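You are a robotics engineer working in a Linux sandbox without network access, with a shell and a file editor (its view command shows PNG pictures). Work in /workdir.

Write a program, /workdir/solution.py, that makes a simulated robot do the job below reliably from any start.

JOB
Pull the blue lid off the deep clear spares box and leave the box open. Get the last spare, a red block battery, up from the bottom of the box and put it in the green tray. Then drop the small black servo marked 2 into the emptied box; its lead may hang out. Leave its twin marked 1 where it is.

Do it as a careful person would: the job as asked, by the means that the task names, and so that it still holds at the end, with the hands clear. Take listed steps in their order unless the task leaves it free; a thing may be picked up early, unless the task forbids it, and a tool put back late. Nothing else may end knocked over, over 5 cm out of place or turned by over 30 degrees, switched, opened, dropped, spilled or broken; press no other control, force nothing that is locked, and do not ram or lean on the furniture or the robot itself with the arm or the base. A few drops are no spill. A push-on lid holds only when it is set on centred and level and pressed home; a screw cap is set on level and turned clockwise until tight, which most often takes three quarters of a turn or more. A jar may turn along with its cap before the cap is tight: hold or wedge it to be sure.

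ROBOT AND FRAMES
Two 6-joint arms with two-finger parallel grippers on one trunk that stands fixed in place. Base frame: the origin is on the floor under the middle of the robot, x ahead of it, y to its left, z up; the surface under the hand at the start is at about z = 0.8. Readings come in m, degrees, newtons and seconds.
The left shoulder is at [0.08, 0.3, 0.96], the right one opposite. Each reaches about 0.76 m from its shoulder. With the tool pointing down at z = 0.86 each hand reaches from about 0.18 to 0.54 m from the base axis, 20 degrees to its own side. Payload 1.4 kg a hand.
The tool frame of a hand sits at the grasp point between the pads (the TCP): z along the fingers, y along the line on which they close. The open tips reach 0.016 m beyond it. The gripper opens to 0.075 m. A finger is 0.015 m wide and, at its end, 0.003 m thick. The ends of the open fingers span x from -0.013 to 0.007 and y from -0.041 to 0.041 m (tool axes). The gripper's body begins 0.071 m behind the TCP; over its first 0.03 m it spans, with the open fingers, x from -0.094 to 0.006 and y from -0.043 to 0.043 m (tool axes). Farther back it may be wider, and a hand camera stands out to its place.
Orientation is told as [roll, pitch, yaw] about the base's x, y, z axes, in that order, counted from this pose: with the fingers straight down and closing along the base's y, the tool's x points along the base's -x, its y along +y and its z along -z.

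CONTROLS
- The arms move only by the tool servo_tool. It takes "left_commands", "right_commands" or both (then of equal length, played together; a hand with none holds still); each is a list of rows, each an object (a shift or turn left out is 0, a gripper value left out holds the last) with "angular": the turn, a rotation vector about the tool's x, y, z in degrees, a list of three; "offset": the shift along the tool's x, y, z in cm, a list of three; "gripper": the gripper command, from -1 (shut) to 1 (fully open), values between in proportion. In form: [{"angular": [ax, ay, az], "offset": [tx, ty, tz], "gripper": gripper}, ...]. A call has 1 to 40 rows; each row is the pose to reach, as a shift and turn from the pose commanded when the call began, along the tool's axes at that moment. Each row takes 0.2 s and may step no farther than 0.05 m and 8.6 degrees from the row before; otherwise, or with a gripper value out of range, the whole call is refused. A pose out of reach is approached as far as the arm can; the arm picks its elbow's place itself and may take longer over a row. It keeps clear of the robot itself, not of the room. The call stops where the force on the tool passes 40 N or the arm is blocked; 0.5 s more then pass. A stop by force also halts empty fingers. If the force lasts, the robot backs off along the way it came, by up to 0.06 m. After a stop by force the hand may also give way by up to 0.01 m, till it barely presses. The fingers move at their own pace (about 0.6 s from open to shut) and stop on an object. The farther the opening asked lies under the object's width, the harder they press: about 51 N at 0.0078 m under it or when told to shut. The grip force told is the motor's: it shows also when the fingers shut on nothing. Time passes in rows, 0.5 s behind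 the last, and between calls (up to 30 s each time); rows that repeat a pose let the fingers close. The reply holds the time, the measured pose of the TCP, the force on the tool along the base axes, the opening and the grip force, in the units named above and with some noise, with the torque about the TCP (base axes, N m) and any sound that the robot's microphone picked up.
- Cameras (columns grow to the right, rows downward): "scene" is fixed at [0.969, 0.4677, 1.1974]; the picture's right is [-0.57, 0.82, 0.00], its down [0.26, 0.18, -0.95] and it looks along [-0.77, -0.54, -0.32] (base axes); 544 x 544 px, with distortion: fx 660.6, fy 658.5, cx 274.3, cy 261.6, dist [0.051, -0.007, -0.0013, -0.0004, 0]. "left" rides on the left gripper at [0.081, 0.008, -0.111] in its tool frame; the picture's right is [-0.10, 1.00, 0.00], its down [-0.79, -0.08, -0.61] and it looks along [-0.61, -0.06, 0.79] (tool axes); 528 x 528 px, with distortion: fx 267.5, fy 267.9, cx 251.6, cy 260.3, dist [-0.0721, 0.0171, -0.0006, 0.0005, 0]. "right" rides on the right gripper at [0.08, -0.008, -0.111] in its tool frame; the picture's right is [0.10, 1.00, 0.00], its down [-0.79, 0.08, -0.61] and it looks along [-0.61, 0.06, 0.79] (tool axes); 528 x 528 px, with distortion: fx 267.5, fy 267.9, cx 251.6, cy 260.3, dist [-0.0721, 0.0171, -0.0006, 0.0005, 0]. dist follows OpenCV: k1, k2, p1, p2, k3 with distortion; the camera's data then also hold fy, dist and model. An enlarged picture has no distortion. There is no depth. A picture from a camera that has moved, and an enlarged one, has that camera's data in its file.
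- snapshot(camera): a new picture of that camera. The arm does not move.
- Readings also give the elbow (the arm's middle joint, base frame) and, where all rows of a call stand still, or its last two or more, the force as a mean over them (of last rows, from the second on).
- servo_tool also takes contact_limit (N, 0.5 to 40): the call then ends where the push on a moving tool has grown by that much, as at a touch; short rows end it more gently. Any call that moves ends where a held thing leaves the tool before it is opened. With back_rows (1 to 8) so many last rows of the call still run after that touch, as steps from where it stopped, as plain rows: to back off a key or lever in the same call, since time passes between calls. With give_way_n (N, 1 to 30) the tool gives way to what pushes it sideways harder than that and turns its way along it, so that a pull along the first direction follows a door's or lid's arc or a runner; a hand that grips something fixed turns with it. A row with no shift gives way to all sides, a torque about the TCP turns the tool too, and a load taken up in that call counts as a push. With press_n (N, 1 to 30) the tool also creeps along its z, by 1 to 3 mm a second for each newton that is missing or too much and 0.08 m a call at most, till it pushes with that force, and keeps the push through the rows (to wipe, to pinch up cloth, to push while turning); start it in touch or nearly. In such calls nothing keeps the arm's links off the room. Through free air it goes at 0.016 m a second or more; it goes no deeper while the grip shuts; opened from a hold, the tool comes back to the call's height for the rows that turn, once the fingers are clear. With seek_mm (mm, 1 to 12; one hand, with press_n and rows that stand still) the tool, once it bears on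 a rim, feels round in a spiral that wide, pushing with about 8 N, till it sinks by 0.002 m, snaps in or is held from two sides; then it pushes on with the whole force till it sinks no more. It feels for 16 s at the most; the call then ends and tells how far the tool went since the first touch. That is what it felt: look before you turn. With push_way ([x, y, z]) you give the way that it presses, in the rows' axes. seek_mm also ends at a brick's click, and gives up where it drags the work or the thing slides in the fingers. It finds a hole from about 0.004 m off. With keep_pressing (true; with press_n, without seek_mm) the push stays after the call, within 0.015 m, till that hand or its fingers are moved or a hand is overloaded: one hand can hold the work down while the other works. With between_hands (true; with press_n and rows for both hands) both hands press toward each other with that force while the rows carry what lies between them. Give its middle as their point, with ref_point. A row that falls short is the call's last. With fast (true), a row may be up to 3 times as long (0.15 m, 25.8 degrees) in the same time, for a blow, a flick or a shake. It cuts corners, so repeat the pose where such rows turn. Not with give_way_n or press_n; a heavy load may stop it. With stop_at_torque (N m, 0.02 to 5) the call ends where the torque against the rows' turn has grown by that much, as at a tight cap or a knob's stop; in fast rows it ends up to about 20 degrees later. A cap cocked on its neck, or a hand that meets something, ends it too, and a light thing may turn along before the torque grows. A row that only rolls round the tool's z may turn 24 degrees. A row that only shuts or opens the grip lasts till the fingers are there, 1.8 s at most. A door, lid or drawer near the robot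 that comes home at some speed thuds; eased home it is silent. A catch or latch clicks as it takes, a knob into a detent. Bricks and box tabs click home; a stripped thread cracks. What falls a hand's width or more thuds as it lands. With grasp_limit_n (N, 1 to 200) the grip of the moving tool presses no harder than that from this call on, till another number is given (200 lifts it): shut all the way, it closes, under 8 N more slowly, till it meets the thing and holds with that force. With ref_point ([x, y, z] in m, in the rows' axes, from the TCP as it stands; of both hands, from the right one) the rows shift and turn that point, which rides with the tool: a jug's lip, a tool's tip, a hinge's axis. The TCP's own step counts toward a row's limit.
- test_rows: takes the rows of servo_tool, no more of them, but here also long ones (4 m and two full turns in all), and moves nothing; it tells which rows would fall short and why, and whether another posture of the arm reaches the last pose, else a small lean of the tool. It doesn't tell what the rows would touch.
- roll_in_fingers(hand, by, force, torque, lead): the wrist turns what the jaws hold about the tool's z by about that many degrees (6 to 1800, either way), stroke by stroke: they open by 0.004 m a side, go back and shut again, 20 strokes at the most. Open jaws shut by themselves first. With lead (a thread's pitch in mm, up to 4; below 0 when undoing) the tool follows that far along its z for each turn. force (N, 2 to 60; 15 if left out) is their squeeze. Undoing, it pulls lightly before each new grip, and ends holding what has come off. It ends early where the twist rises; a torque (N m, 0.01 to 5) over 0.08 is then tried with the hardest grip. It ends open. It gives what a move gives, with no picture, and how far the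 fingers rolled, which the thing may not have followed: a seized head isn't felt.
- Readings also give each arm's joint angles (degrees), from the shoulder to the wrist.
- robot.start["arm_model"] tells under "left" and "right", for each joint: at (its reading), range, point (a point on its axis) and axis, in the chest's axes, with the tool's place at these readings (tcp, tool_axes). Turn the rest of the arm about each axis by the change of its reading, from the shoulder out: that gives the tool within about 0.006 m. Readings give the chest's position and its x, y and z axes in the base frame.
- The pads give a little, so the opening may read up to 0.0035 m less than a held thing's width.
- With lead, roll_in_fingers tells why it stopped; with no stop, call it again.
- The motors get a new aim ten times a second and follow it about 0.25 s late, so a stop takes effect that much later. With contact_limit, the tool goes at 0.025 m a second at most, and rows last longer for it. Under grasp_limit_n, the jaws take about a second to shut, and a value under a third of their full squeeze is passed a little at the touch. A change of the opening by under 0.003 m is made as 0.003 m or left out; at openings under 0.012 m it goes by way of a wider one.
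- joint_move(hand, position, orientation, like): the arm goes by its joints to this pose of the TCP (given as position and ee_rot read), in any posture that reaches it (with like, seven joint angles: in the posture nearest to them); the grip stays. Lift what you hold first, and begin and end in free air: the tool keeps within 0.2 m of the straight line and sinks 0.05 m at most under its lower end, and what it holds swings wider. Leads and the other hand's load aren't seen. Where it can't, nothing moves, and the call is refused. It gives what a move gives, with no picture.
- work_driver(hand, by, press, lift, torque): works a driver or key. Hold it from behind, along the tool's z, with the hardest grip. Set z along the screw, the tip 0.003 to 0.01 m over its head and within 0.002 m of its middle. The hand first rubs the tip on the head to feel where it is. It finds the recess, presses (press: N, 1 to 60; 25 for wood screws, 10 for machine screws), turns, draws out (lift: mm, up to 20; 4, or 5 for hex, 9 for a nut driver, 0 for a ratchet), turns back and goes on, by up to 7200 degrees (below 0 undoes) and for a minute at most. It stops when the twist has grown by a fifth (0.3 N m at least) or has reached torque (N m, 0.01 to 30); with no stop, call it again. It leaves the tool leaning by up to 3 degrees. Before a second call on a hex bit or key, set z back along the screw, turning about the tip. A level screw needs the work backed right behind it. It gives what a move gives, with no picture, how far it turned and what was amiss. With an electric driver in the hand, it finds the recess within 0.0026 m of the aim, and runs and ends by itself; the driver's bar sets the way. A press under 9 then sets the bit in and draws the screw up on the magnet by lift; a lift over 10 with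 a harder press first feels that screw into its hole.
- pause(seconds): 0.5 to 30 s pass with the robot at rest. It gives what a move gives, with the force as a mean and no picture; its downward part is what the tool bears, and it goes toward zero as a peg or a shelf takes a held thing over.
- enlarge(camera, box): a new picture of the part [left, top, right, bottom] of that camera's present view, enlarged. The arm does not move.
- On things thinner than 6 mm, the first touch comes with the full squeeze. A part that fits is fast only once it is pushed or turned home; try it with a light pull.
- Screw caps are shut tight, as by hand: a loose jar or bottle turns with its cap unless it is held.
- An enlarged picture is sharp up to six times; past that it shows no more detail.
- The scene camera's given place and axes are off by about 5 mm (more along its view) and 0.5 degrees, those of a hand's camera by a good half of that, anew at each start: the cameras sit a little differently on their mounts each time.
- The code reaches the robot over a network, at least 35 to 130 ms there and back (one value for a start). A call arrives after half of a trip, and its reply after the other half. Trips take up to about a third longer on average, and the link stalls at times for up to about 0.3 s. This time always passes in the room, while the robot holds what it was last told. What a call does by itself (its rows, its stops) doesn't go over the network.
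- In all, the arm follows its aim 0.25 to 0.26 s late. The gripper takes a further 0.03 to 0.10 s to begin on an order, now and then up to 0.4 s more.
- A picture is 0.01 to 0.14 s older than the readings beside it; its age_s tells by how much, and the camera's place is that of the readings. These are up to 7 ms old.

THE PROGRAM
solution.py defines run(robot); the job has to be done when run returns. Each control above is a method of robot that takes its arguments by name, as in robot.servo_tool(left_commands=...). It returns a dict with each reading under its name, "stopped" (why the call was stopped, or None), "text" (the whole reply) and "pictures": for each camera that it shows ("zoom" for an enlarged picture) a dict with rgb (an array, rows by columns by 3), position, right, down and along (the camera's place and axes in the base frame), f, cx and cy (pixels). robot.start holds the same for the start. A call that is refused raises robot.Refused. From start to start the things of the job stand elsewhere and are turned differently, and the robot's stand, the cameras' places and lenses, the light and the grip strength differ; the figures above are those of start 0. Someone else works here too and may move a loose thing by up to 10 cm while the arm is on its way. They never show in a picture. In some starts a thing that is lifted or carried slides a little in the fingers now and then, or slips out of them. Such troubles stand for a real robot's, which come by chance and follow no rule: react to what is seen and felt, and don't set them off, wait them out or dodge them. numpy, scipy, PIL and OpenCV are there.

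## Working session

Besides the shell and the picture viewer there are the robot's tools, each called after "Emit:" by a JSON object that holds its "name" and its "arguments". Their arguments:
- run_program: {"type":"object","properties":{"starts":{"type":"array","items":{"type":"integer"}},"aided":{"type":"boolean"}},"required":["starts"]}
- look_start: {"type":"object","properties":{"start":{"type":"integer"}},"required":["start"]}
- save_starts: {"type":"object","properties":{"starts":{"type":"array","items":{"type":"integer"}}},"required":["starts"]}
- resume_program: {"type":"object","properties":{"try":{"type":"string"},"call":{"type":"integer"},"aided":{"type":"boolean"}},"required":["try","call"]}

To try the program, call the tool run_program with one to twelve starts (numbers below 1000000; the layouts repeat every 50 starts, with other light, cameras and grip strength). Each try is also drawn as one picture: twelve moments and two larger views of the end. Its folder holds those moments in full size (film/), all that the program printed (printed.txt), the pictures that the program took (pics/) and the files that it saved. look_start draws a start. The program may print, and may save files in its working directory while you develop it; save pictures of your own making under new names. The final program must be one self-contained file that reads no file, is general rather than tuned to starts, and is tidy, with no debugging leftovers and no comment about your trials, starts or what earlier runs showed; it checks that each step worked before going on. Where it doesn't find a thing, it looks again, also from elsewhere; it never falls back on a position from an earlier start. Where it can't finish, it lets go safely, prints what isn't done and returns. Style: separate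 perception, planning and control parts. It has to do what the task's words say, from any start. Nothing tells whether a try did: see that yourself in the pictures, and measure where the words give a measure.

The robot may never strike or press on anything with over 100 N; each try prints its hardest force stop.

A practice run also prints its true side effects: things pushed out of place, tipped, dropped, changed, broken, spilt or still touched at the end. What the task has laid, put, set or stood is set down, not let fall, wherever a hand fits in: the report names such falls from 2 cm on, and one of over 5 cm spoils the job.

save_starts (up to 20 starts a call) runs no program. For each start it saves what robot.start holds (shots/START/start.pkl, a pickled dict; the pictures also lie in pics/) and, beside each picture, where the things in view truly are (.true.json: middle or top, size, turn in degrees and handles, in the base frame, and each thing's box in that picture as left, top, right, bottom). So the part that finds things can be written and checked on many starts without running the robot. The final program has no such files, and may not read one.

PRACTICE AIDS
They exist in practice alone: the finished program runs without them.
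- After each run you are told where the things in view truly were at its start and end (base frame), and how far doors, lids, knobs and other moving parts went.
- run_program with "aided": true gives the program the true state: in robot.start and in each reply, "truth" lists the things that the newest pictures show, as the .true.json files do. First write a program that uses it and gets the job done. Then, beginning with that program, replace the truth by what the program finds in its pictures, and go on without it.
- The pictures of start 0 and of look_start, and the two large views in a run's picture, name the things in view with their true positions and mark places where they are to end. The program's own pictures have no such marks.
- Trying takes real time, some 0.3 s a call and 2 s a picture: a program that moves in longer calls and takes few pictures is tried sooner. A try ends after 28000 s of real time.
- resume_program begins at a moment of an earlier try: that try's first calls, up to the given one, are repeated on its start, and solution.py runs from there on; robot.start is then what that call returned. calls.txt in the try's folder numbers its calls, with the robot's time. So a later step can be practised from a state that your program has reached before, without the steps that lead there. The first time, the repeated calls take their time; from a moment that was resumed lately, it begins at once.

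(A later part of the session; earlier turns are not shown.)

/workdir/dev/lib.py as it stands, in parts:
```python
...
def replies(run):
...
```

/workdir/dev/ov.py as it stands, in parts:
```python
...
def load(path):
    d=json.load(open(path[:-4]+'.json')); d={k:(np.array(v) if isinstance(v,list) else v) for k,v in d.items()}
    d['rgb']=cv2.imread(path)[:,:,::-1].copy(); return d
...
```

```bash
cd /workdir && grep -n -v "^fit\|^label\|^box score" runs/031_start17/log.txt | sed -n 1,120p | cut -c1-260
```

```text
7:SHIFT tray [ 0.457  0.283  0.8   83.097  0.009 -0.009] -> [ 0.468  0.273  0.8   82.914  0.014 -0.01 ]
9:3.0 l [0.3924 0.3097 0.961 ] F=[-1.4, 0.2, -3.0] op=0.075 gf=0.1 q=[-0. 24. 80. 76. 91. -0.]  
10:5.8 r [ 0.3954 -0.3041  0.96  ] F=[0.0, 0.0, -1.4] op=0.075 gf=0.1 q=[-0. 24. 80. 76. 90. -0.]  
11:8.2 r [ 0.3296 -0.421   0.9712] F=[5.5, -1.9, 2.3] op=0.075 gf=0.1 q=[-24.   7.  98.  67.  90.  -5.]  
12:10.6 l [0.3912 0.3325 0.9987] F=[3.3, -1.1, 2.0] op=0.075 gf=0.0 q=[-4.  4. 95. 59. 92.  1.]  
13:picture #1 ['left']
15:13.1 l [0.4638 0.2627 0.94  ] F=[-4.1, 0.4, -1.1] op=0.075 gf=0.1 q=[ 6. 26. 81. 56. 91.  0.]  
16:picture #2 ['left']
18:17.0 l [0.5595 0.103  0.9838] F=[-7.9, 4.5, -3.1] op=0.075 gf=0.0 q=[23. 48. 38. 62. 92.  1.]  
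19:picture #3 ['left']
20:picture #4 ['zoom']
30:20.1 l [0.6201 0.1122 0.9127] F=[2.8, -1.9, 1.1] op=0.075 gf=0.0 q=[20. 50. 53. 36. 92. -0.]  
31:picture #5 ['left']
32:picture #6 ['zoom']
41:23.1 l [ 0.3653 -0.0534  1.0205] F=[3.7, -3.2, 1.3] op=0.075 gf=0.1 q=[50. 26. 64. 57. 92.  1.]  
42:picture #7 ['left']
44:26.3 l [ 0.406  -0.052   0.9768] F=[-2.7, 0.8, 0.1] op=0.075 gf=0.1 q=[ 43.  31.  68.  50.  71. -31.]  
45:picture #8 ['left']
47:30.7 l [0.3735 0.3793 0.9709] F=[5.3, 0.8, 2.1] op=0.075 gf=0.1 q=[-14.   9.  96.  60.  87.  -9.]  
48:32.1 l [0.3284 0.4199 0.9684] F=[3.1, 0.8, 0.8] op=0.075 gf=0.1 q=[-23.   5. 100.  62.  90.  -5.]  
49:36.7 r [ 0.4013 -0.1042  0.9942] F=[-3.0, -3.1, -2.2] op=0.075 gf=0.1 q=[31. 21. 77. 64. 91.  1.]  
50:picture #9 ['right']
52:pull plan ('right', -1, 'left')
53:41.2 r [ 0.4117 -0.1666  0.937 ] F=[-4.3, 0.6, -0.3] op=0.075 gf=0.0 q=[ 5. 27. 88. 65. 66. 57.]  
54:43.6 r [ 0.4288 -0.2072  0.9268] F=[2.3, 0.9, 1.6] op=0.075 gf=0.1 q=[-6. 30. 93. 65. 55. 80.]  
55:picture #10 ['right']
57:45.5 r [ 0.4316 -0.1971  0.8307] F=[0.3, -1.0, 1.7] op=0.075 gf=0.1 q=[ -5.  39. 103.  44.  55.  83.]  
58:picture #11 ['right']
60:47.5 r [ 0.4333 -0.1852  0.8176] F=[1.8, -1.3, 1.2] op=0.075 gf=0.0 q=[ -3.  40. 105.  39.  54.  85.]  
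61:48.9 r [ 0.4333 -0.1768  0.8185] F=[0.7, -0.2, -1.5] op=0.075 gf=0.1 q=[ -1.  40. 105.  39.  54.  87.]  
62:picture #12 ['right']
64:50.2 r [ 0.4345 -0.1705  0.8183] F=[2.6, -0.7, -0.4] op=0.075 gf=0.1 q=[ -0.  39. 105.  38.  55.  88.]  
65:51.4 r [ 0.4334 -0.1634  0.8187] F=[3.4, -1.7, -2.1] op=0.075 gf=0.1 q=[  1.  39. 106.  37.  55.  89.]  
66:52.5 r [ 0.4337 -0.1604  0.8181] F=[3.8, -0.6, -1.9] op=0.075 gf=0.1 q=[  1.  39. 106.  36.  55.  90.]  
67:53.9 r [ 0.4343 -0.155   0.8183] F=[3.4, -2.2, -1.0] op=0.075 gf=0.0 q=[  2.  39. 106.  35.  55.  91.]  
68:picture #13 ['right']
70:hold 0.0615 -0.0001
71:55.8 r [ 0.4338 -0.1546  0.8183] F=[3.3, -2.0, -0.3] op=0.0737 gf=57.6 q=[  2.  39. 106.  35.  55.  91.]  
72:56.8 r [ 0.4338 -0.1552  0.8181] F=[0.3, -0.6, -0.2] op=0.0737 gf=57.5 q=[  2.  39. 106.  35.  55.  91.]  
73:picture #14 ['right']
75:60.4 l [0.5112 0.0829 0.9345] F=[-3.6, 1.6, -0.4] op=0.0301 gf=0.0 q=[ 21.  35.  71.  44.  62. -35.]  
76:62.2 l [ 0.477  -0.0738  0.9178] F=[-6.0, 4.2, -1.9] op=0.0301 gf=0.0 q=[ 36.  45.  62.  38.  53. -45.]  
77:picture #15 ['left']
80:63.5 l [ 0.4728 -0.0941  0.8877] F=[-2.2, 1.9, 0.2] op=0.0301 gf=0.0 q=[ 38.  49.  63.  32.  54. -43.]  
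81:64.5 l [ 0.4743 -0.096   0.8902] F=[-2.2, 2.0, -2.1] op=0.0301 gf=0.0 q=[ 38.  49.  63.  32.  54. -42.]  
82:66.6 l [ 0.478  -0.0997  0.8804] F=[-0.1, -0.5, 3.4] op=0.0301 gf=0.1 q=[ 38.  49.  65.  27.  54. -43.]  
83:68.6 l [ 0.4753 -0.0999  0.8803] F=[-3.7, 1.5, 3.5] op=0.0106 gf=58.9 q=[ 38.  49.  65.  28.  53. -43.]  
84:69.6 l [ 0.4752 -0.0998  0.8805] F=[-4.7, 3.7, 1.4] op=0.0106 gf=59.1 q=[ 38.  49.  65.  28.  53. -42.]  
85:70.6 l [ 0.4748 -0.1001  0.8808] F=[-7.7, 4.5, -2.1] op=0.0106 gf=58.9 q=[ 38.  49.  65.  28.  53. -42.]  
86:71.5 l [ 0.4753 -0.0997  0.881 ] F=[-1.4, 0.6, 0.1] op=0.0106 gf=59.1 q=[ 38.  49.  65.  28.  53. -43.]  
87:72.5 l [ 0.4747 -0.0992  0.8814] F=[-5.1, 2.3, -2.5] op=0.0106 gf=59.1 q=[ 38.  49.  65.  28.  53. -43.]  
88:73.7 l [ 0.4743 -0.0985  0.8827] F=[-2.3, 1.8, -1.3] op=0.0106 gf=58.8 q=[ 38.  49.  64.  29.  54. -43.]  
89:74.7 l [ 0.4738 -0.0978  0.8839] F=[-2.5, 0.9, -1.8] op=0.0106 gf=58.8 q=[ 38.  49.  64.  30.  54. -43.]  
90:75.7 l [ 0.4731 -0.0968  0.8856] F=[-0.2, 0.2, -2.7] op=0.0106 gf=59.0 q=[ 38.  49.  63.  31.  54. -43.]  
91:76.7 l [ 0.4736 -0.0957  0.8863] F=[-5.3, 2.3, -3.6] op=0.0106 gf=59.0 q=[ 38.  49.  63.  32.  54. -43.]  
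92:77.6 l [ 0.4741 -0.0933  0.8886] F=[-0.2, 0.6, -3.9] op=0.0106 gf=59.2 q=[ 38.  49.  62.  33.  55. -43.]  
93:78.6 l [ 0.4731 -0.0935  0.8898] F=[-5.7, 3.7, -3.9] op=0.0106 gf=59.0 q=[ 38.  49.  62.  34.  55. -43.]  
94:80.7 l [ 0.4773 -0.0866  0.8907] F=[0.8, 0.1, -0.4] op=0.0108 gf=59.5 q=[ 38.  50.  60.  36.  56. -43.] stopped in row 2 (right hand): the held thing left the tool; the commanded pose is now the measured one 
95:82.9 r [ 0.4294 -0.1537  0.8183] F=[-0.7, 0.9, 0.4] op=0.0744 gf=0.1 q=[  2.  39. 106.  36.  55.  91.]  
96:88.0 r [ 0.4321 -0.1998  0.8248] F=[2.0, 0.8, 0.2] op=0.0744 gf=0.1 q=[  4.  32. 103.  45.  80.  93.]  
97:90.0 r [ 0.4294 -0.2008  0.825 ] F=[-1.1, 0.7, -0.8] op=0.0642 gf=0.1 q=[  4.  32. 103.  46.  80.  93.]  
98:93.0 r [ 0.4286 -0.2009  0.9095] F=[-0.1, -0.7, -1.8] op=0.0642 gf=0.0 q=[ 4. 25. 93. 64. 80. 93.]  
99:SETBACK the left arm has stopped in row 2 (right hand): the held thing left the tool; the commanded pose is now the measured one
100:94.4 l [ 0.4754 -0.0848  0.9068] F=[2.8, -1.8, -2.1] op=0.0106 gf=58.8 q=[ 38.  49.  57.  40.  56. -43.]  
101:95.4 r [ 0.4282 -0.2015  0.9101] F=[-2.2, -0.2, -1.4] op=0.0642 gf=0.2 q=[ 4. 25. 93. 64. 80. 93.]  
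102:99.0 l [0.4273 0.3397 0.958 ] F=[7.8, 0.2, 1.6] op=0.0746 gf=0.0 q=[ -7.  16.  90.  56.  81. -15.]  
103:100.7 l [0.3315 0.4184 0.9688] F=[3.1, 0.7, 1.3] op=0.0746 gf=0.0 q=[-22.   5. 100.  62.  90.  -5.]  
104:105.7 r [ 0.4033 -0.1233  0.9663] F=[-3.6, -1.6, -3.5] op=0.075 gf=0.1 q=[23. 22. 82. 64. 88. 28.]  
105:108.3 r [ 0.4008 -0.0968  0.9938] F=[-0.5, -0.1, -2.0] op=0.075 gf=0.0 q=[31. 20. 77. 65. 91.  1.]  
106:picture #16 ['right']
111:SHIFT lid [ 0.431 -0.091  0.851 90.691  0.061  0.023] -> [ 0.436 -0.056  0.851 84.148  0.     0.003]
112:111.7 r [ 0.3605 -0.0496  1.0155] F=[1.9, 2.3, 0.7] op=0.075 gf=0.0 q=[ 44.  13.  84.  61. 110.  36.]  
113:picture #17 ['right']
115:pull plan ('right', -1, 'left')
116:115.7 r [ 0.4117 -0.1279  0.9341] F=[-2.6, 0.4, 2.3] op=0.075 gf=0.1 q=[11. 20. 99. 54. 69. 83.]  
117:117.5 r [ 0.4277 -0.1662  0.9301] F=[0.1, 0.5, 1.5] op=0.075 gf=0.0 q=[  0.  21. 104.  51.  55.  97.]  
118:picture #18 ['right']
120:119.6 r [ 0.4267 -0.1549  0.8293] F=[-1.8, -1.3, 2.0] op=0.075 gf=0.0 q=[  2.  33. 114.  29.  55.  99.]  
121:120.5 r [ 0.4271 -0.1548  0.8289] F=[-3.6, 0.3, 0.9] op=0.075 gf=0.0 q=[  2.  33. 114.  29.  55. 100.]  
122:121.5 r [ 0.4269 -0.1543  0.829 ] F=[-0.3, -0.9, -0.6] op=0.075 gf=0.0 q=[  2.  33. 114.  29.  55.  99.]  
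123:picture #19 ['right']
125:123.6 r [ 0.4265 -0.1423  0.8177] F=[-2.1, -1.0, 1.1] op=0.075 gf=0.2 q=[  4.  34. 115.  26.  55. 101.]  
126:125.2 r [ 0.4314 -0.1332  0.8187] F=[-4.5, -0.2, 1.6] op=0.075 gf=0.1 q=[  5.  35. 114.  25.  55. 103.]  
127:picture #20 ['right']
129:126.7 r [ 0.4298 -0.1274  0.8187] F=[2.1, -1.3, -1.7] op=0.075 gf=0.1 q=[  6.  35. 114.  24.  56. 104.]  
130:128.0 r [ 0.4294 -0.122   0.8182] F=[-0.1, -1.0, 0.9] op=0.075 gf=0.1 q=[  7.  35. 115.  23.  56. 105.]  
131:129.4 r [ 0.4314 -0.1181  0.8177] F=[-2.7, -1.9, 2.0] op=0.075 gf=0.0 q=[  8.  35. 114.  23.  56. 106.]  
132:130.8 r [ 0.431  -0.1103  0.8184] F=[3.9, -0.3, -1.2] op=0.075 gf=0.0 q=[  9.  35. 114.  22.  56. 108.]  
133:picture #21 ['right']
135:hold 0.0611 -0.0002
136:132.8 r [ 0.4303 -0.1102  0.8176] F=[-0.4, -0.9, -0.4] op=0.0737 gf=58.2 q=[  9.  35. 114.  22.  56. 108.]  
137:133.8 r [ 0.4309 -0.1111  0.8175] F=[-1.5, 0.1, 0.6] op=0.0737 gf=58.4 q=[  9.  35. 114.  22.  56. 108.]  
138:picture #22 ['right']
140:137.3 l [0.5035 0.1431 0.9403] F=[-7.4, 1.8, -1.9] op=0.0301 gf=0.1 q=[ 14.  34.  71.  54.  60. -42.]  
141:139.3 l [ 0.4843 -0.0363  0.925 ] F=[-6.1, 3.9, -1.9] op=0.0301 gf=0.1 q=[ 31.  47.  57.  50.  47. -60.]  
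142:picture #23 ['left']
145:140.9 l [ 0.4756 -0.0575  0.8893] F=[-6.3, 4.1, 1.0] op=0.0301 gf=0.1 q=[ 34.  49.  62.  41.  48. -56.]  
146:141.9 l [ 0.4765 -0.0593  0.8908] F=[-6.0, 3.8, -0.5] op=0.0301 gf=0.0 q=[ 34.  49.  62.  41.  48. -56.]  
147:142.9 l [ 0.4774 -0.0571  0.8923] F=[-3.4, 1.9, -0.9] op=0.0301 gf=0.1 q=[ 34.  49.  61.  42.  48. -56.]  
148:145.3 l [ 0.4832 -0.0672  0.8809] F=[5.1, -2.9, 3.1] op=0.0301 gf=0.1 q=[ 34.  50.  63.  36.  47. -55.]  
149:147.2 l [ 0.4791 -0.067   0.8805] F=[4.7, -1.3, 5.1] op=0.0108 gf=58.8 q=[ 34.  50.  63.  37.  47. -55.]  
150:148.2 l [ 0.4787 -0.067   0.8807] F=[1.4, -0.1, 2.4] op=0.0108 gf=59.3 q=[ 34.  50.  64.  36.  47. -55.]  
151:149.2 l [ 0.4787 -0.0669  0.881 ] F=[-1.9, 1.6, 1.1] op=0.0108 gf=59.2 q=[ 34.  50.  64.  36.  47. -55.]  
152:150.2 l [ 0.4782 -0.066   0.8809] F=[-4.7, 2.2, -0.2] op=0.0108 gf=59.2 q=[ 34.  50.  64.  37.  47. -55.]  
153:151.2 l [ 0.4777 -0.0654  0.8815] F=[-2.4, 1.6, -1.6] op=0.0108 gf=58.8 q=[ 34.  50.  63.  37.  47. -55.]  
154:152.1 l [ 0.4771 -0.0633  0.8834] F=[-4.3, 2.3, -3.3] op=0.0108 gf=59.2 q=[ 34.  50.  63.  39.  48. -55.]  
155:153.1 l [ 0.4767 -0.0635  0.8842] F=[-4.0, 2.0, -3.4] op=0.0108 gf=58.6 q=[ 34.  50.  62.  39.  48. -55.]  
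156:154.1 l [ 0.4762 -0.0623  0.8854] F=[-5.5, 1.2, -3.9] op=0.0108 gf=59.0 q=[ 34.  50.  62.  40.  49. -55.]  
157:155.1 l [ 0.4764 -0.0604  0.8874] F=[-7.1, 3.4, -4.1] op=0.0108 gf=59.0 q=[ 34.  50.  61.  42.  49. -55.]  
158:156.0 l [ 0.4759 -0.0603  0.8885] F=[-3.6, 1.8, -5.1] op=0.0108 gf=58.7 q=[ 34.  50.  61.  42.  49. -55.]  
159:157.0 l [ 0.4762 -0.0591  0.8903] F=[-6.5, 1.9, -6.3] op=0.0108 gf=59.1 q=[ 34.  50.  60.  43.  49. -55.]  
160:158.0 l [ 0.4741 -0.0591  0.8966] F=[-0.2, -0.5, -2.6] op=0.0108 gf=58.6 q=[ 34.  50.  59.  45.  49. -55.]  ['heard: pop']
161:159.6 l [ 0.4742 -0.0585  0.9194] F=[-5.6, 3.3, -3.3] op=0.0108 gf=58.6 q=[ 34.  49.  54.  50.  49. -55.]  
162:lid rest [ 0.4595 -0.2284  0.8259]
163:164.3 l [ 0.4912 -0.1493  0.9416] F=[-0.7, -0.3, 0.1] op=0.0 gf=42.6 q=[ 48.  54.  42.  37.  85. -15.] stopped in row 16 (left hand): the held thing left the tool; the commanded pose is now the measured one 
164:166.1 r [ 0.4305 -0.1143  0.8177] F=[1.2, -0.1, 0.3] op=0.075 gf=0.1 q=[  8.  35. 114.  22.  56. 107.]  
165:168.1 r [ 0.4309 -0.1209  0.8191] F=[-0.3, -0.9, -2.4] op=0.075 gf=0.0 q=[ 10.  33. 111.  30.  65. 108.]  
166:170.1 r [ 0.4315 -0.1207  0.8209] F=[0.8, -0.9, -3.0] op=0.064 gf=0.2 q=[ 10.  32. 111.  30.  65. 109.]  
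167:171.0 r [ 0.4411 -0.1025  0.8321] F=[0.8, -1.4, 0.7] op=0.064 gf=0.2 q=[ 11.  32. 112.  24.  60. 112.]  
168:SETBACK the left arm has stopped in row 16 (left hand): the held thing left the tool; the commanded pose is now the measured one
```

View /workdir/runs/031_start17/film.png

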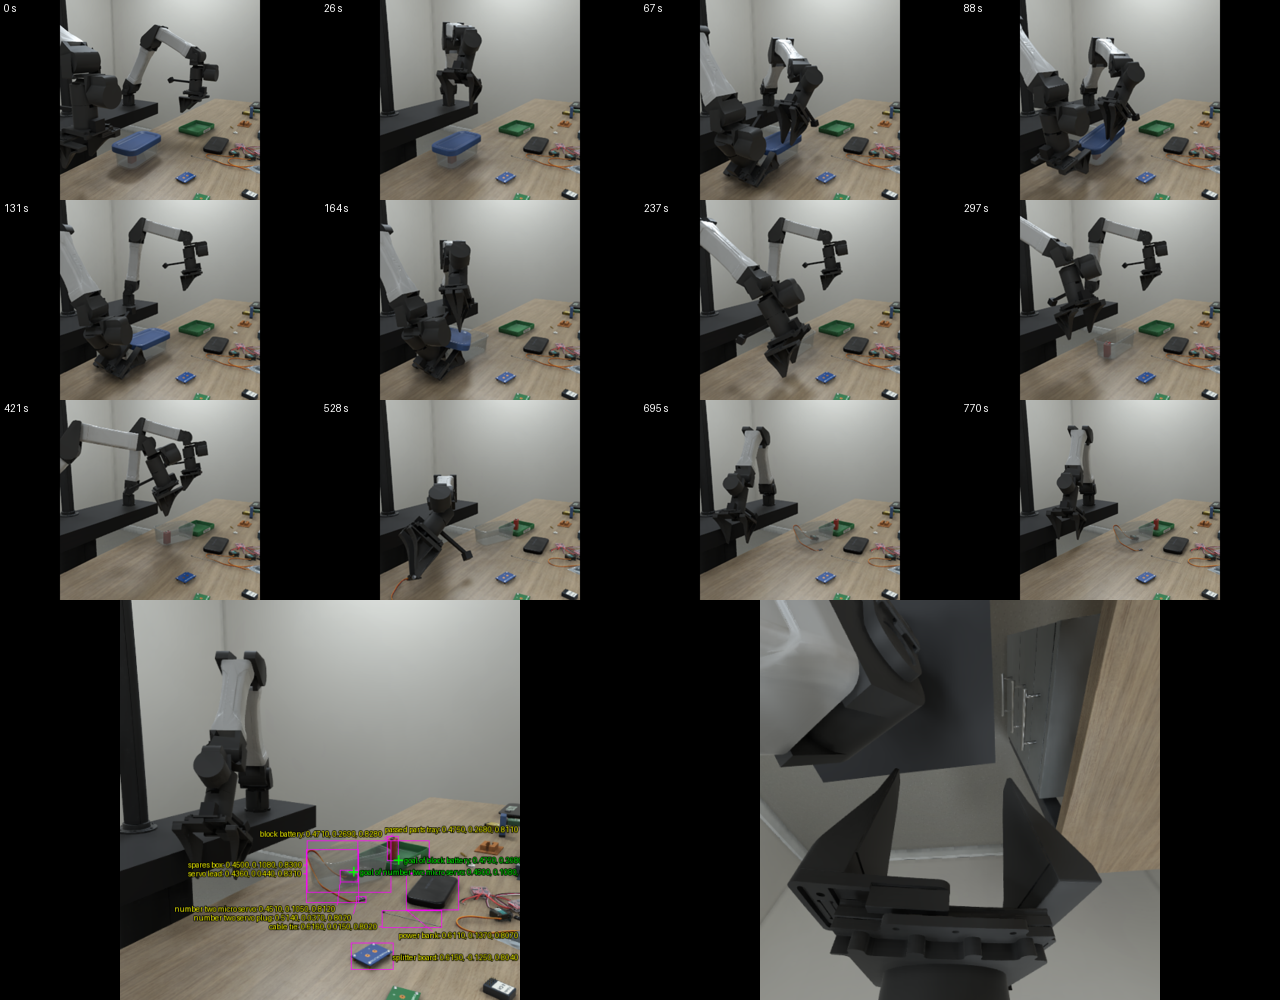

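```bash
cd /workdir && grep -n -v "^label\|^box score\|^picture" runs/031_start17/log.txt | awk -F: '$1>=163' | sed -n 1,150p | cut -c1-220
```

```text
163:164.3 l [ 0.4912 -0.1493  0.9416] F=[-0.7, -0.3, 0.1] op=0.0 gf=42.6 q=[ 48.  54.  42.  37.  85. -15.] stopped in row 16 (left hand): the held thing left the tool; the commanded pose is now the measured one 
164:166.1 r [ 0.4305 -0.1143  0.8177] F=[1.2, -0.1, 0.3] op=0.075 gf=0.1 q=[  8.  35. 114.  22.  56. 107.]  
165:168.1 r [ 0.4309 -0.1209  0.8191] F=[-0.3, -0.9, -2.4] op=0.075 gf=0.0 q=[ 10.  33. 111.  30.  65. 108.]  
166:170.1 r [ 0.4315 -0.1207  0.8209] F=[0.8, -0.9, -3.0] op=0.064 gf=0.2 q=[ 10.  32. 111.  30.  65. 109.]  
167:171.0 r [ 0.4411 -0.1025  0.8321] F=[0.8, -1.4, 0.7] op=0.064 gf=0.2 q=[ 11.  32. 112.  24.  60. 112.]  
168:SETBACK the left arm has stopped in row 16 (left hand): the held thing left the tool; the commanded pose is now the measured one
169:172.8 l [ 0.4915 -0.1491  0.9416] F=[0.0, 0.0, -1.1] op=0.0 gf=42.6 q=[ 48.  54.  42.  37.  85. -15.]  
170:173.6 r [ 0.4411 -0.1025  0.8321] F=[1.0, -0.6, 1.1] op=0.064 gf=0.1 q=[ 11.  32. 112.  24.  60. 112.]  
171:179.2 l [0.331  0.421  0.9713] F=[3.1, 1.1, 1.0] op=0.075 gf=0.2 q=[-21.   5. 100.  62.  91.  -5.]  
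172:185.0 r [ 0.4312 -0.1212  0.9441] F=[-6.2, -2.8, -2.6] op=0.075 gf=0.1 q=[ 17.  11. 107.  32.  79.  38.]  
173:188.4 r [ 0.4331 -0.1567  0.8714] F=[-4.4, -2.7, -0.5] op=0.075 gf=0.0 q=[20. 29. 93. 46. 89. -0.]  ['heard: thud']
175:191.9 r [ 0.3948 -0.1382  0.9046] F=[2.7, 0.5, 0.2] op=0.075 gf=0.1 q=[ 27.  13. 108.  40. 104.  35.]  
177:197.0 r [ 0.3829 -0.208   0.9565] F=[0.6, 1.7, -3.1] op=0.075 gf=0.0 q=[ 14.   7. 102.  55.  81. -24.]  
179:200.9 r [ 0.3299 -0.4175  0.8842] F=[0.6, 0.8, -1.5] op=0.075 gf=0.0 q=[-24.  10. 115.  47.  89.  -5.]  
180:205.9 l [0.5643 0.1035 0.9844] F=[3.3, -1.4, 2.1] op=0.075 gf=0.1 q=[24. 48. 38. 61. 92.  0.]  
182:210.8 l [0.3617 0.1649 0.9989] F=[5.4, -2.6, 3.7] op=0.075 gf=0.1 q=[26.  4. 96. 58. 91.  1.]  
184:214.9 l [0.3298 0.42   0.9656] F=[-3.1, -2.2, -1.4] op=0.075 gf=0.0 q=[-22.   6. 101.  62.  90.  -5.]  
185:219.5 r [ 0.351  -0.1673  0.9229] F=[1.5, -1.5, -1.7] op=0.075 gf=0.2 q=[ 23.   4. 114.  44.  89.   0.]  
187:223.9 r [ 0.3293 -0.4169  0.8789] F=[-0.3, 1.7, -1.9] op=0.075 gf=0.1 q=[-24.  12. 114.  48.  89.  -5.]  
188:226.3 l [0.3942 0.3589 0.9989] F=[0.6, 0.6, -2.5] op=0.075 gf=0.0 q=[-8.  5. 95. 58. 92.  1.]  
190:228.8 l [0.3314 0.4204 0.9725] F=[2.8, -0.5, 0.5] op=0.075 gf=0.0 q=[-21.   5. 100.  62.  91.  -4.]  
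191:231.4 r [ 0.3814 -0.3555  0.9194] F=[-0.4, -0.7, -2.3] op=0.075 gf=0.1 q=[-11.   6. 112.  45.  90.   0.]  
193:235.6 r [ 0.5162 -0.1634  0.9027] F=[-8.9, -3.5, -2.1] op=0.075 gf=0.1 q=[16. 31. 86. 36. 90. -0.]  
195:SETBACK the lid is not to be seen
196:236.8 r [ 0.5195 -0.1604  0.8362] F=[1.7, 0.3, 2.1] op=0.075 gf=0.0 q=[16. 36. 94. 22. 89. -0.]  
197:240.6 r [ 0.435  -0.1575  0.8744] F=[-5.2, -2.3, -0.2] op=0.075 gf=0.0 q=[20. 28. 93. 46. 89.  1.]  
199:244.1 r [ 0.3953 -0.1392  0.9028] F=[3.0, 0.7, -0.4] op=0.075 gf=0.0 q=[ 27.  14. 107.  40. 104.  35.]  
201:249.2 r [ 0.3828 -0.2091  0.9559] F=[-0.9, 0.4, -2.2] op=0.075 gf=0.1 q=[ 14.   7. 102.  55.  81. -25.]  
203:253.3 r [ 0.3291 -0.4166  0.8838] F=[0.0, 0.5, -1.8] op=0.075 gf=0.1 q=[-24.  10. 115.  48.  89.  -4.]  
204:258.3 l [0.5612 0.1033 0.9871] F=[-10.2, 5.5, -4.2] op=0.075 gf=0.1 q=[24. 47. 39. 61. 91.  0.]  
206:263.2 l [0.3612 0.1646 0.9991] F=[2.9, -1.0, 1.6] op=0.075 gf=0.0 q=[27.  3. 97. 57. 92.  1.]  
208:267.5 l [0.3294 0.42   0.9661] F=[0.9, 0.5, -0.3] op=0.075 gf=0.0 q=[-22.   6. 101.  62.  90.  -5.]  
209:271.9 r [ 0.349  -0.1658  0.9206] F=[1.1, -1.3, -2.8] op=0.075 gf=0.1 q=[ 24.   4. 114.  44.  90.   1.]  
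211:276.4 r [ 0.3312 -0.4198  0.8806] F=[-2.5, 2.4, -0.8] op=0.075 gf=0.1 q=[-24.  12. 114.  48.  89.  -5.]  
212:278.8 l [0.3935 0.357  0.9986] F=[0.8, 0.9, -2.0] op=0.075 gf=0.2 q=[-7.  5. 95. 57. 92.  1.]  
214:281.2 l [0.3295 0.4195 0.9695] F=[3.5, 0.6, 1.2] op=0.075 gf=0.1 q=[-21.   5. 101.  62.  90.  -4.]  
215:283.9 r [ 0.3821 -0.355   0.9194] F=[2.6, -2.4, -0.3] op=0.075 gf=0.1 q=[-11.   6. 112.  44.  90.   0.]  
217:288.0 r [ 0.5166 -0.1647  0.9016] F=[-6.1, -1.5, -0.3] op=0.075 gf=0.0 q=[16. 30. 87. 36. 90. -0.]  
219:SETBACK the lid is not to be seen
220:289.4 r [ 0.5193 -0.1622  0.8349] F=[0.5, 0.6, 1.0] op=0.075 gf=0.1 q=[16. 36. 94. 22. 89. -0.]  
221:293.2 r [ 0.4352 -0.1572  0.8749] F=[-2.7, -1.2, -0.3] op=0.075 gf=0.1 q=[20. 28. 93. 46. 89.  0.]  
223:296.7 r [ 0.3952 -0.1396  0.9035] F=[1.2, 0.4, -1.0] op=0.075 gf=0.1 q=[ 27.  14. 108.  40. 104.  35.]  
225:301.9 r [ 0.3832 -0.2091  0.9574] F=[-1.8, 0.7, -1.7] op=0.075 gf=0.1 q=[ 13.   7. 102.  55.  81. -25.]  
227:305.7 r [ 0.329  -0.4171  0.8853] F=[-0.9, 1.1, -1.1] op=0.075 gf=0.1 q=[-24.  10. 115.  48.  89.  -5.]  
228:310.7 l [0.5621 0.1018 0.9873] F=[-7.3, 3.2, -3.1] op=0.075 gf=0.1 q=[24. 47. 39. 61. 91.  0.]  
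230:315.6 l [0.3619 0.1645 0.9986] F=[2.2, -1.3, 1.4] op=0.075 gf=0.0 q=[26.  3. 97. 57. 92.  1.]  
232:319.9 l [0.3311 0.4208 0.9681] F=[4.1, 0.4, 2.9] op=0.075 gf=0.1 q=[-22.   6. 100.  62.  90.  -5.]  
233:324.5 r [ 0.349  -0.1672  0.9197] F=[0.7, -1.5, -2.3] op=0.075 gf=0.0 q=[ 23.   4. 115.  44.  90.   0.]  
235:329.0 r [ 0.3293 -0.4179  0.8779] F=[2.2, -0.6, -1.1] op=0.075 gf=0.0 q=[-24.  12. 115.  47.  89.  -5.]  
236:331.4 l [0.3954 0.359  1.0004] F=[0.9, 0.6, -0.3] op=0.075 gf=0.0 q=[-8.  5. 94. 58. 91.  1.]  
238:333.9 l [0.3293 0.419  0.971 ] F=[4.1, 1.0, 1.2] op=0.075 gf=0.1 q=[-21.   5. 101.  62.  90.  -4.]  
239:336.5 r [ 0.3822 -0.353   0.9172] F=[-1.0, -1.9, -2.0] op=0.075 gf=0.0 q=[-10.   6. 113.  44.  90.   1.]  
241:340.8 r [ 0.5158 -0.1637  0.9025] F=[-4.5, -2.3, -1.3] op=0.075 gf=0.0 q=[16. 30. 86. 36. 90. -0.]  
243:SETBACK the lid is not to be seen
244:342.0 r [ 0.5173 -0.1604  0.8358] F=[2.2, 0.2, 0.9] op=0.075 gf=0.1 q=[16. 35. 95. 22. 89.  0.]  
245:345.9 r [ 0.4359 -0.1564  0.8736] F=[-3.9, -1.1, 0.0] op=0.075 gf=0.0 q=[20. 29. 92. 46. 90.  1.]  
247:349.4 r [ 0.3943 -0.1399  0.9032] F=[3.8, 1.8, -0.7] op=0.075 gf=0.1 q=[ 27.  14. 108.  40. 104.  35.]  
249:354.5 r [ 0.3829 -0.2089  0.9583] F=[-2.4, 0.8, -2.1] op=0.075 gf=0.0 q=[ 14.   7. 102.  55.  81. -25.]  
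251:358.4 r [ 0.3284 -0.4169  0.884 ] F=[-0.5, 0.7, -2.1] op=0.075 gf=0.1 q=[-24.  10. 115.  48.  89.  -4.]  
252:363.4 l [0.5605 0.1014 0.9871] F=[-7.7, 3.6, -2.4] op=0.075 gf=0.0 q=[24. 46. 40. 60. 91.  0.]  
254:368.2 l [0.3604 0.1643 0.998 ] F=[2.9, -1.1, 1.1] op=0.075 gf=0.1 q=[27.  3. 97. 57. 91.  1.]  
256:372.4 l [0.3297 0.4205 0.9673] F=[0.9, 0.4, 1.1] op=0.075 gf=0.1 q=[-22.   6. 101.  62.  90.  -5.]  
257:377.1 r [ 0.3503 -0.1674  0.9207] F=[-0.1, 0.5, -2.2] op=0.075 gf=0.0 q=[ 23.   4. 114.  44.  89.   0.]  
259:381.5 r [ 0.3299 -0.4178  0.8788] F=[-0.6, 0.8, -1.9] op=0.075 gf=0.1 q=[-24.  12. 114.  48.  89.  -5.]  
260:384.0 l [0.395  0.3586 0.9999] F=[-1.2, 0.6, -2.9] op=0.075 gf=0.0 q=[-8.  5. 95. 57. 92.  1.]  
262:386.4 l [0.3305 0.4204 0.9695] F=[4.2, 0.9, 1.6] op=0.075 gf=0.0 q=[-22.   5. 101.  62.  90.  -4.]  
263:389.0 r [ 0.3832 -0.3542  0.9175] F=[-0.9, 0.4, -2.6] op=0.075 gf=0.2 q=[-10.   6. 112.  44.  90.   1.]  
265:393.1 r [ 0.5163 -0.1638  0.9021] F=[-3.5, -1.4, 0.3] op=0.075 gf=0.1 q=[16. 31. 86. 36. 90. -0.]  
267:SETBACK the lid is not to be seen
268:394.4 r [ 0.519  -0.1611  0.8386] F=[-0.2, 1.2, 0.8] op=0.075 gf=0.0 q=[16. 35. 94. 23. 89. -0.]  
269:398.0 r [ 0.4089 -0.0541  0.8831] F=[-3.2, -3.1, 0.0] op=0.075 gf=0.0 q=[34. 29. 91. 43. 89.  0.]  
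272:fit box right n=55 misfit=12.92 surprise=30.6 share=0.25 h=0.061 [  0.4309  -0.0452   0.8    117.8036   0.0044  -0.002 ]
273:fit box right n=55 misfit=0.39 surprise=2.3 share=0.75 h=0.061 [ 0.419   0.0257  0.8    75.7008 -0.028  -0.0242]
274:SHIFT box [ 0.438 -0.05   0.8   83.074  0.     0.   ] -> [ 0.419  0.026  0.8   75.701 -0.028 -0.024]
275:401.2 r [0.3564 0.0139 0.9125] F=[-1.5, -3.1, 0.6] op=0.075 gf=0.0 q=[47. 25. 91. 43. 99. 23.]  
278:fit box right n=64 misfit=2.85 surprise=42.1 share=0.50 h=0.061 [ 0.4135  0.0275  0.7999 76.4876 -0.0802 -0.0158]
279:fit box right n=64 misfit=0.27 surprise=2.0 share=0.94 h=0.061 [ 0.4036  0.035   0.8    65.3937  0.0056 -0.0274]
280:SHIFT box [ 0.419  0.026  0.8   75.701 -0.028 -0.024] -> [ 0.404  0.035  0.8   65.394  0.006 -0.027]
281:406.1 r [ 0.3499 -0.0519  0.9597] F=[-1.2, 0.4, -2.8] op=0.075 gf=0.1 q=[ 37.  13.  96.  50.  78. -25.]  
284:fit box right n=71 misfit=0.36 surprise=11.1 share=0.94 h=0.061 [ 0.404   0.0314  0.8    65.6592 -0.0131 -0.0301]
285:410.1 r [0.389  0.0365 0.8774] F=[-4.2, -5.5, 4.7] op=0.075 gf=0.1 q=[44. 37. 79. 44. 89.  0.]  
289:413.8 r [0.3594 0.0326 0.8862] F=[-1.8, -1.6, -0.7] op=0.075 gf=0.1 q=[ 49.  31.  88.  43. 103.  32.]  
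292:fit battery right n=195 misfit=0.30 surprise=2.9 share=0.94 h=0.046 [  0.4443   0.0694   0.8033 -44.7839   0.0075   0.0042]
293:fit battery right n=195 misfit=0.34 surprise=0.3 share=1.00 h=0.046 [ 0.4484  0.0717  0.8029 81.8708 -0.0057 -0.0035]
294:fit battery right n=195 misfit=0.34 surprise=0.5 share=1.00 h=0.046 [ 0.4486  0.0715  0.8029 82.0938 -0.0055 -0.0037]
295:fit battery right n=195 misfit=0.32 surprise=0.9 share=0.94 h=0.046 [  0.4434   0.069    0.8034 133.5322  -0.0081  -0.0037]
296:415.4 r [0.3592 0.0354 0.8221] F=[-0.8, 0.5, 0.9] op=0.075 gf=0.1 q=[ 49.  36.  94.  30. 100.  29.] stopped in row 4 (right hand): the force on the tool passed its limit at 40 N (the readings are from after the stop)
297:SETBACK the right arm has stopped in row 4 (right hand): the force on the tool passed its limit at 40 N (the readings are from after the stop); the commanded pose is now the measured one
298:418.4 r [0.3586 0.0341 0.9069] F=[0.0, -0.2, -2.8] op=0.075 gf=0.1 q=[ 48.  30.  83.  47. 100.  29.]  
299:421.4 r [0.4279 0.0644 0.937 ] F=[-4.7, -4.1, -1.1] op=0.075 gf=0.1 q=[44. 45. 53. 59. 91. -0.]  
302:fit battery right n=235 misfit=0.22 surprise=1.3 share=1.00 h=0.046 [ 0.4474  0.0701  0.8026 83.7379 -0.0134 -0.0133]
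303:battery costs [4.4639 4.491  4.7377] [0.0016 0.007  0.0398] z [-0.259   0.0002 -0.9659]
304:428.2 r [ 0.3287 -0.4203  0.9699] F=[2.4, -0.8, -0.2] op=0.075 gf=0.2 q=[-25.   6. 100.  66.  90.  -5.]  
305:432.8 l [0.4572 0.0558 0.9309] F=[-1.5, 1.9, -0.7] op=0.075 gf=0.1 q=[34. 40. 60. 62. 91.  0.]  
308:fit battery left n=222 misfit=0.35 surprise=5.0 share=1.00 h=0.046 [ 0.4443  0.0704  0.8013 83.8092 -0.0319 -0.0596]
310:fit box left n=69 misfit=35.79 surprise=7.1 share=0.19 h=0.061 [ 0.406   0.0308  0.8001 65.3421 -0.0351 -0.0408]
311:fit box left n=69 misfit=0.32 surprise=3.7 share=0.69 h=0.061 [ 0.4451  0.1194  0.8001 66.4655  0.0099 -0.0244]
312:SHIFT box [ 0.403  0.032  0.8   65.732 -0.012 -0.027] -> [ 0.445  0.119  0.8   66.465  0.01  -0.024]
313:battery costs [1.6692 1.7527 1.7735] [0.003  0.007  0.0392] z [-0.5004  0.0008 -0.8658]
314:battery grasp left 0.0376
315:440.4 l [0.4409 0.0787 0.891 ] F=[-2.7, 0.1, 0.8] op=0.0381 gf=0.0 q=[ 27.  32.  83.  51.  63. -69.]  
318:fit battery left n=247 misfit=0.20 surprise=1.1 share=1.00 h=0.046 [ 0.4428  0.0712  0.8    83.9062 -0.0217 -0.0458]
319:441.6 l [0.4388 0.0769 0.8766] F=[0.4, 0.3, 0.7] op=0.0381 gf=0.0 q=[ 27.  33.  84.  49.  63. -69.]  
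320:442.5 l [0.4382 0.0767 0.8756] F=[2.0, -1.2, -1.1] op=0.0381 gf=0.1 q=[ 27.  33.  85.  49.  63. -69.]  
321:443.5 l [0.4386 0.0763 0.8758] F=[4.8, -1.2, -0.3] op=0.0381 gf=0.1 q=[ 27.  33.  85.  48.  63. -69.]  
322:446.9 l [0.437  0.0764 0.8389] F=[-1.1, 1.1, 1.8] op=0.0381 gf=0.0 q=[ 28.  35.  90.  41.  63. -69.]  
323:448.9 l [0.4372 0.0763 0.8387] F=[-0.9, 1.1, 2.7] op=0.0165 gf=58.8 q=[ 28.  36.  90.  41.  63. -69.]  
324:451.4 l [0.4408 0.0778 0.9073] F=[0.4, -1.5, -1.8] op=0.0165 gf=58.7 q=[ 27.  32.  79.  55.  63. -69.]  
325:454.2 l [0.4599 0.2886 0.8865] F=[0.7, -1.2, 1.9] op=0.0165 gf=58.6 q=[ -2.  29.  89.  57.  62. -84.]  
327:fit tray left n=238 misfit=0.27 surprise=2.3 share=1.00 h=0.0215 [ 0.4692  0.2815  0.8001 84.4148  0.0077  0.0697]
328:456.3 l [0.4637 0.2853 0.851 ] F=[0.2, 1.4, 0.6] op=0.0165 gf=59.9 q=[ -2.  32.  94.  49.  61. -84.]  
329:458.2 l [0.4645 0.2868 0.8401] F=[6.5, 1.7, 5.6] op=0.0165 gf=58.8 q=[ -2.  32.  95.  47.  61. -84.]  
331:460.2 l [0.4627 0.2863 0.8359] F=[-0.7, 0.2, 2.0] op=0.0374 gf=0.0 q=[ -2.  32.  96.  46.  61. -84.]  
332:463.0 l [0.4652 0.2873 0.9103] F=[-0.3, -0.1, -1.6] op=0.0374 gf=0.1 q=[ -2.  28.  85.  61.  61. -84.]  
333:469.6 l [0.47   0.2732 0.9533] F=[-3.7, 1.0, -3.2] op=0.0746 gf=0.2 q=[ 6. 25. 79. 58. 91.  1.]  
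336:fit battery left n=231 misfit=0.68 surprise=1.6 share=0.88 h=0.046 [ 0.463   0.2817  0.8024 93.4377  0.0055 -0.0174]
337:fit battery left n=231 misfit=0.39 surprise=3.4 share=1.00 h=0.046 [ 0.4636  0.2813  0.8011 99.9002 -0.0025 -0.0411]
338:fit battery left n=231 misfit=0.44 surprise=3.9 share=1.00 h=0.046 [  0.4654   0.2814   0.8012 102.4099   0.0016  -0.0312]
339:473.3 l [0.4171 0.3031 0.9833] F=[3.2, -0.4, 0.3] op=0.0746 gf=0.1 q=[ -1.   7.  97.  52.  77. -34.]  
342:fit battery left n=223 misfit=0.09 surprise=1.8 share=1.00 h=0.046 [  0.4658   0.2809   0.8005 100.3808  -0.0061  -0.0541]
343:476.7 l [0.4671 0.2724 0.9411] F=[-4.7, 1.1, -2.1] op=0.0746 gf=0.0 q=[ 6. 25. 81. 55. 91.  0.]  
345:fit tray left n=197 misfit=0.19 surprise=3.1 share=1.00 h=0.0215 [ 0.4692  0.281   0.8002 84.3587  0.0162  0.097 ]
346:479.3 l [0.4397 0.1122 0.9609] F=[-6.0, 4.5, -3.1] op=0.0746 gf=0.1 q=[29. 29. 71. 62. 92.  1.]  
349:fit box left n=78 misfit=0.25 surprise=0.6 share=1.00 h=0.061 [ 0.4462  0.118   0.8001 66.2454  0.0154 -0.0491]
350:482.5 l [0.6493 0.1185 0.905 ] F=[-9.7, 3.5, -2.1] op=0.0746 gf=0.0 q=[20. 57. 43. 37. 92.  0.]  
355:fit servo left n=56 misfit=0.03 surprise=0.3 share=1.00 h=0.012 [  0.6833   0.115    0.8    -37.8089  -0.001    0.0013]
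358:fit twin left n=56 misfit=0.04 surprise=0.0 share=1.00 h=0.012 [  0.7357   0.1181   0.8    -38.1327   0.003    0.0015]
359:servo grasp left 0.038 cost 4.43 tilt 44.0 skew -0 slope 1 q [ 13.  67.  45.  26.  74. -19.]
360:servo grasp left 0.048 cost 5.45 tilt 46.0 skew -0 slope 1 q [ 13.  66.  48.  22.  74. -19.]
361:servo grasp right 0.038 cost inf tilt 0.0 skew 17 slope 0 q [  31.   83. -111. -152.   90.   51.]
362:servo grasp right 0.048 cost inf tilt 0.0 skew 17 slope 0 q [  31.   83. -111. -151.   90.   51.]
363:486.9 l [0.668  0.1294 0.8715] F=[-1.0, 0.2, 1.4] op=0.0374 gf=0.1 q=[ 15.  61.  43.  31.  75. -20.]  
369:fit servo left n=56 misfit=0.06 surprise=0.1 share=1.00 h=0.012 [  0.6835   0.1149   0.8    -37.7814  -0.0026   0.0024]
373:fit twin left n=56 misfit=0.05 surprise=0.3 share=1.00 h=0.012 [  0.7357   0.1181   0.8    -38.0721   0.003    0.002 ]
374:488.3 l [0.6778 0.1229 0.8337] F=[-15.0, 4.4, 0.3] op=0.0374 gf=0.0 q=[ 16.  67.  42.  27.  75. -19.]  
375:489.3 l [0.6773 0.1217 0.8336] F=[10.3, -1.8, -0.3] op=0.0374 gf=0.1 q=[ 16.  67.  42.  27.  75. -20.]  
376:490.3 l [0.6773 0.1213 0.8324] F=[6.4, -0.5, -0.4] op=0.0374 gf=0.2 q=[ 16.  66.  43.  26.  75. -19.]  
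377:492.3 l [0.677  0.1214 0.8161] F=[7.2, -2.4, 3.3] op=0.0376 gf=0.2 q=[ 16.  67.  45.  24.  75. -20.]  
378:494.2 l [0.6765 0.1211 0.8161] F=[-6.9, 3.2, 0.2] op=0.0268 gf=58.8 q=[ 16.  67.  45.  23.  75. -20.]  
379:497.4 l [0.668  0.1251 0.8801] F=[1.5, -0.9, -4.6] op=0.0268 gf=58.3 q=[ 15.  74.  15.  50.  75. -20.]  
381:box drop cost 0.21 along 0.000 -0.008 fall 0.006 heading -30.0 tilt 25.0 room 0.0105
382:500.6 l [0.6773 0.1215 0.9147] F=[-1.5, 0.3, 0.1] op=0.0268 gf=59.4 q=[ 16.  69.  19.  46.  75. -19.]  
385:502.0 l [0.6692 0.1234 0.8975] F=[-5.9, 1.8, -1.3] op=0.0268 gf=58.9 q=[ 16.  69.  22.  47.  75. -19.]  
388:503.4 l [0.6618 0.1249 0.876 ] F=[-27.4, 8.1, -5.6] op=0.0268 gf=58.8 q=[ 16.  71.  21.  48.  75. -19.]  
391:505.0 l [0.6614 0.1258 0.8664] F=[-1.4, 1.1, -4.0] op=0.0268 gf=58.7 q=[ 16.  74.  16.  51.  75. -20.]  
394:506.4 l [0.6716 0.1233 0.8856] F=[1.6, 0.1, -4.2] op=0.0268 gf=59.4 q=[ 16.  74.  14.  50.  75. -19.]  
397:507.9 l [0.6742 0.1224 0.888 ] F=[1.3, -0.5, -1.3] op=0.0268 gf=59.0 q=[ 16.  74.  14.  49.  75. -20.]  
400:509.3 l [0.6725 0.1234 0.8803] F=[0.3, -0.6, -1.4] op=0.0268 gf=58.9 q=[ 16.  75.  14.  50.  75. -20.]  
401:513.6 r [ 0.3504 -0.1674  1.0047] F=[-0.8, -0.9, -1.9] op=0.075 gf=0.1 q=[23.  2. 97. 62. 91.  1.]  
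404:fit box right n=59 misfit=0.49 surprise=9.4 share=0.75 h=0.061 [ 0.4452  0.1162  0.8    66.0054 -0.0694 -0.0673]
```

```bash
cd /workdir && python3 - <<'E'
import pickle
f=open('runs/031_start17/replies.pkl','rb')
while True:
    try: n,a,r=pickle.load(f)
    except EOFError: break
    if n=='servo_tool' and (79<r['time']<83.5 or 163<r['time']<180):
        t=r['text']; 
        print(r['time'], repr(r['stopped'])); print('   ', [l for l in t.split('\n') if not any(l.startswith(k) for k in ('left_','right_','chest','time'))])
E
sed -n '/^ *1[01][0-9][ :.]/p' runs/031_start17/calls.txt | head -30 | cut -c1-200
```

```text
80.7 'stopped in row 2 (right hand): the held thing left the tool; the commanded pose is now the measured one'
    ["left joints allow a turn about the tool's z of: [70.0, -160.0]", 'stopped in row 2 (right hand): the held thing left the tool; the commanded pose is now the measured one']
82.9 None
    ["right joints allow a turn about the tool's z of: [20.0, -220.0]"]
164.3 'stopped in row 16 (left hand): the held thing left the tool; the commanded pose is now the measured one'
    ['left hand out of reach, approached as far as the arm can: row 15 (row 15: the arm would meet the other arm; short by 0.008 m and 2.0 degrees)', "left joints allow a turn about the tool's z of: [20.0, -130.0]", 'stopped in row 16 (left hand): the held thing left the tool; the commanded pose is now the measured one']
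166.1 None
    ["right joints allow a turn about the tool's z of: [10.0, -50.0]"]
168.1 None
    ['right hand out of reach, approached as far as the arm can: row 7 (row 7: the arm would meet the other arm; short by 0.001 m and 4.0 degrees)', "right joints allow a turn about the tool's z of: [0.0, 0.0]"]
170.1 None
    ["right joints allow a turn about the tool's z of: [0.0, 0.0]"]
171.0 None
    ['right hand out of reach, approached as far as the arm can: row 2 (row 2: the arm would meet the other arm; short by 0.018 m and 6.0 degrees)', "right joints allow a turn about the tool's z of: [0.0, -10.0]"]
172.8 None
    ["left joints allow a turn about the tool's z of: [0.0, -130.0]"]
173.6 None
    ['right hand out of reach, approached as far as the arm can: row 1 (row 1: the arm would meet the other arm; short by 0.037 m and 3.0 degrees)', "right joints allow a turn about the tool's z of: [0.0, -10.0]"]
179.2 None
    ["left joints allow a turn about the tool's z of: [120.0, -130.0]"]
100 153.1 s servo_tool
101 154.1 s servo_tool
102 155.1 s servo_tool
103 156.0 s servo_tool
104 157.0 s servo_tool
105 158.0 s servo_tool
106 159.6 s servo_tool
107 164.3 s servo_tool
108 166.1 s servo_tool
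109 168.1 s servo_tool
110 170.1 s servo_tool
111 171.0 s servo_tool
112 172.8 s servo_tool
113 173.6 s servo_tool
114 179.2 s servo_tool
115 185.0 s servo_tool
116 188.4 s servo_tool
117 188.5 s snapshot
118 191.9 s servo_tool
119 192.0 s snapshot
```

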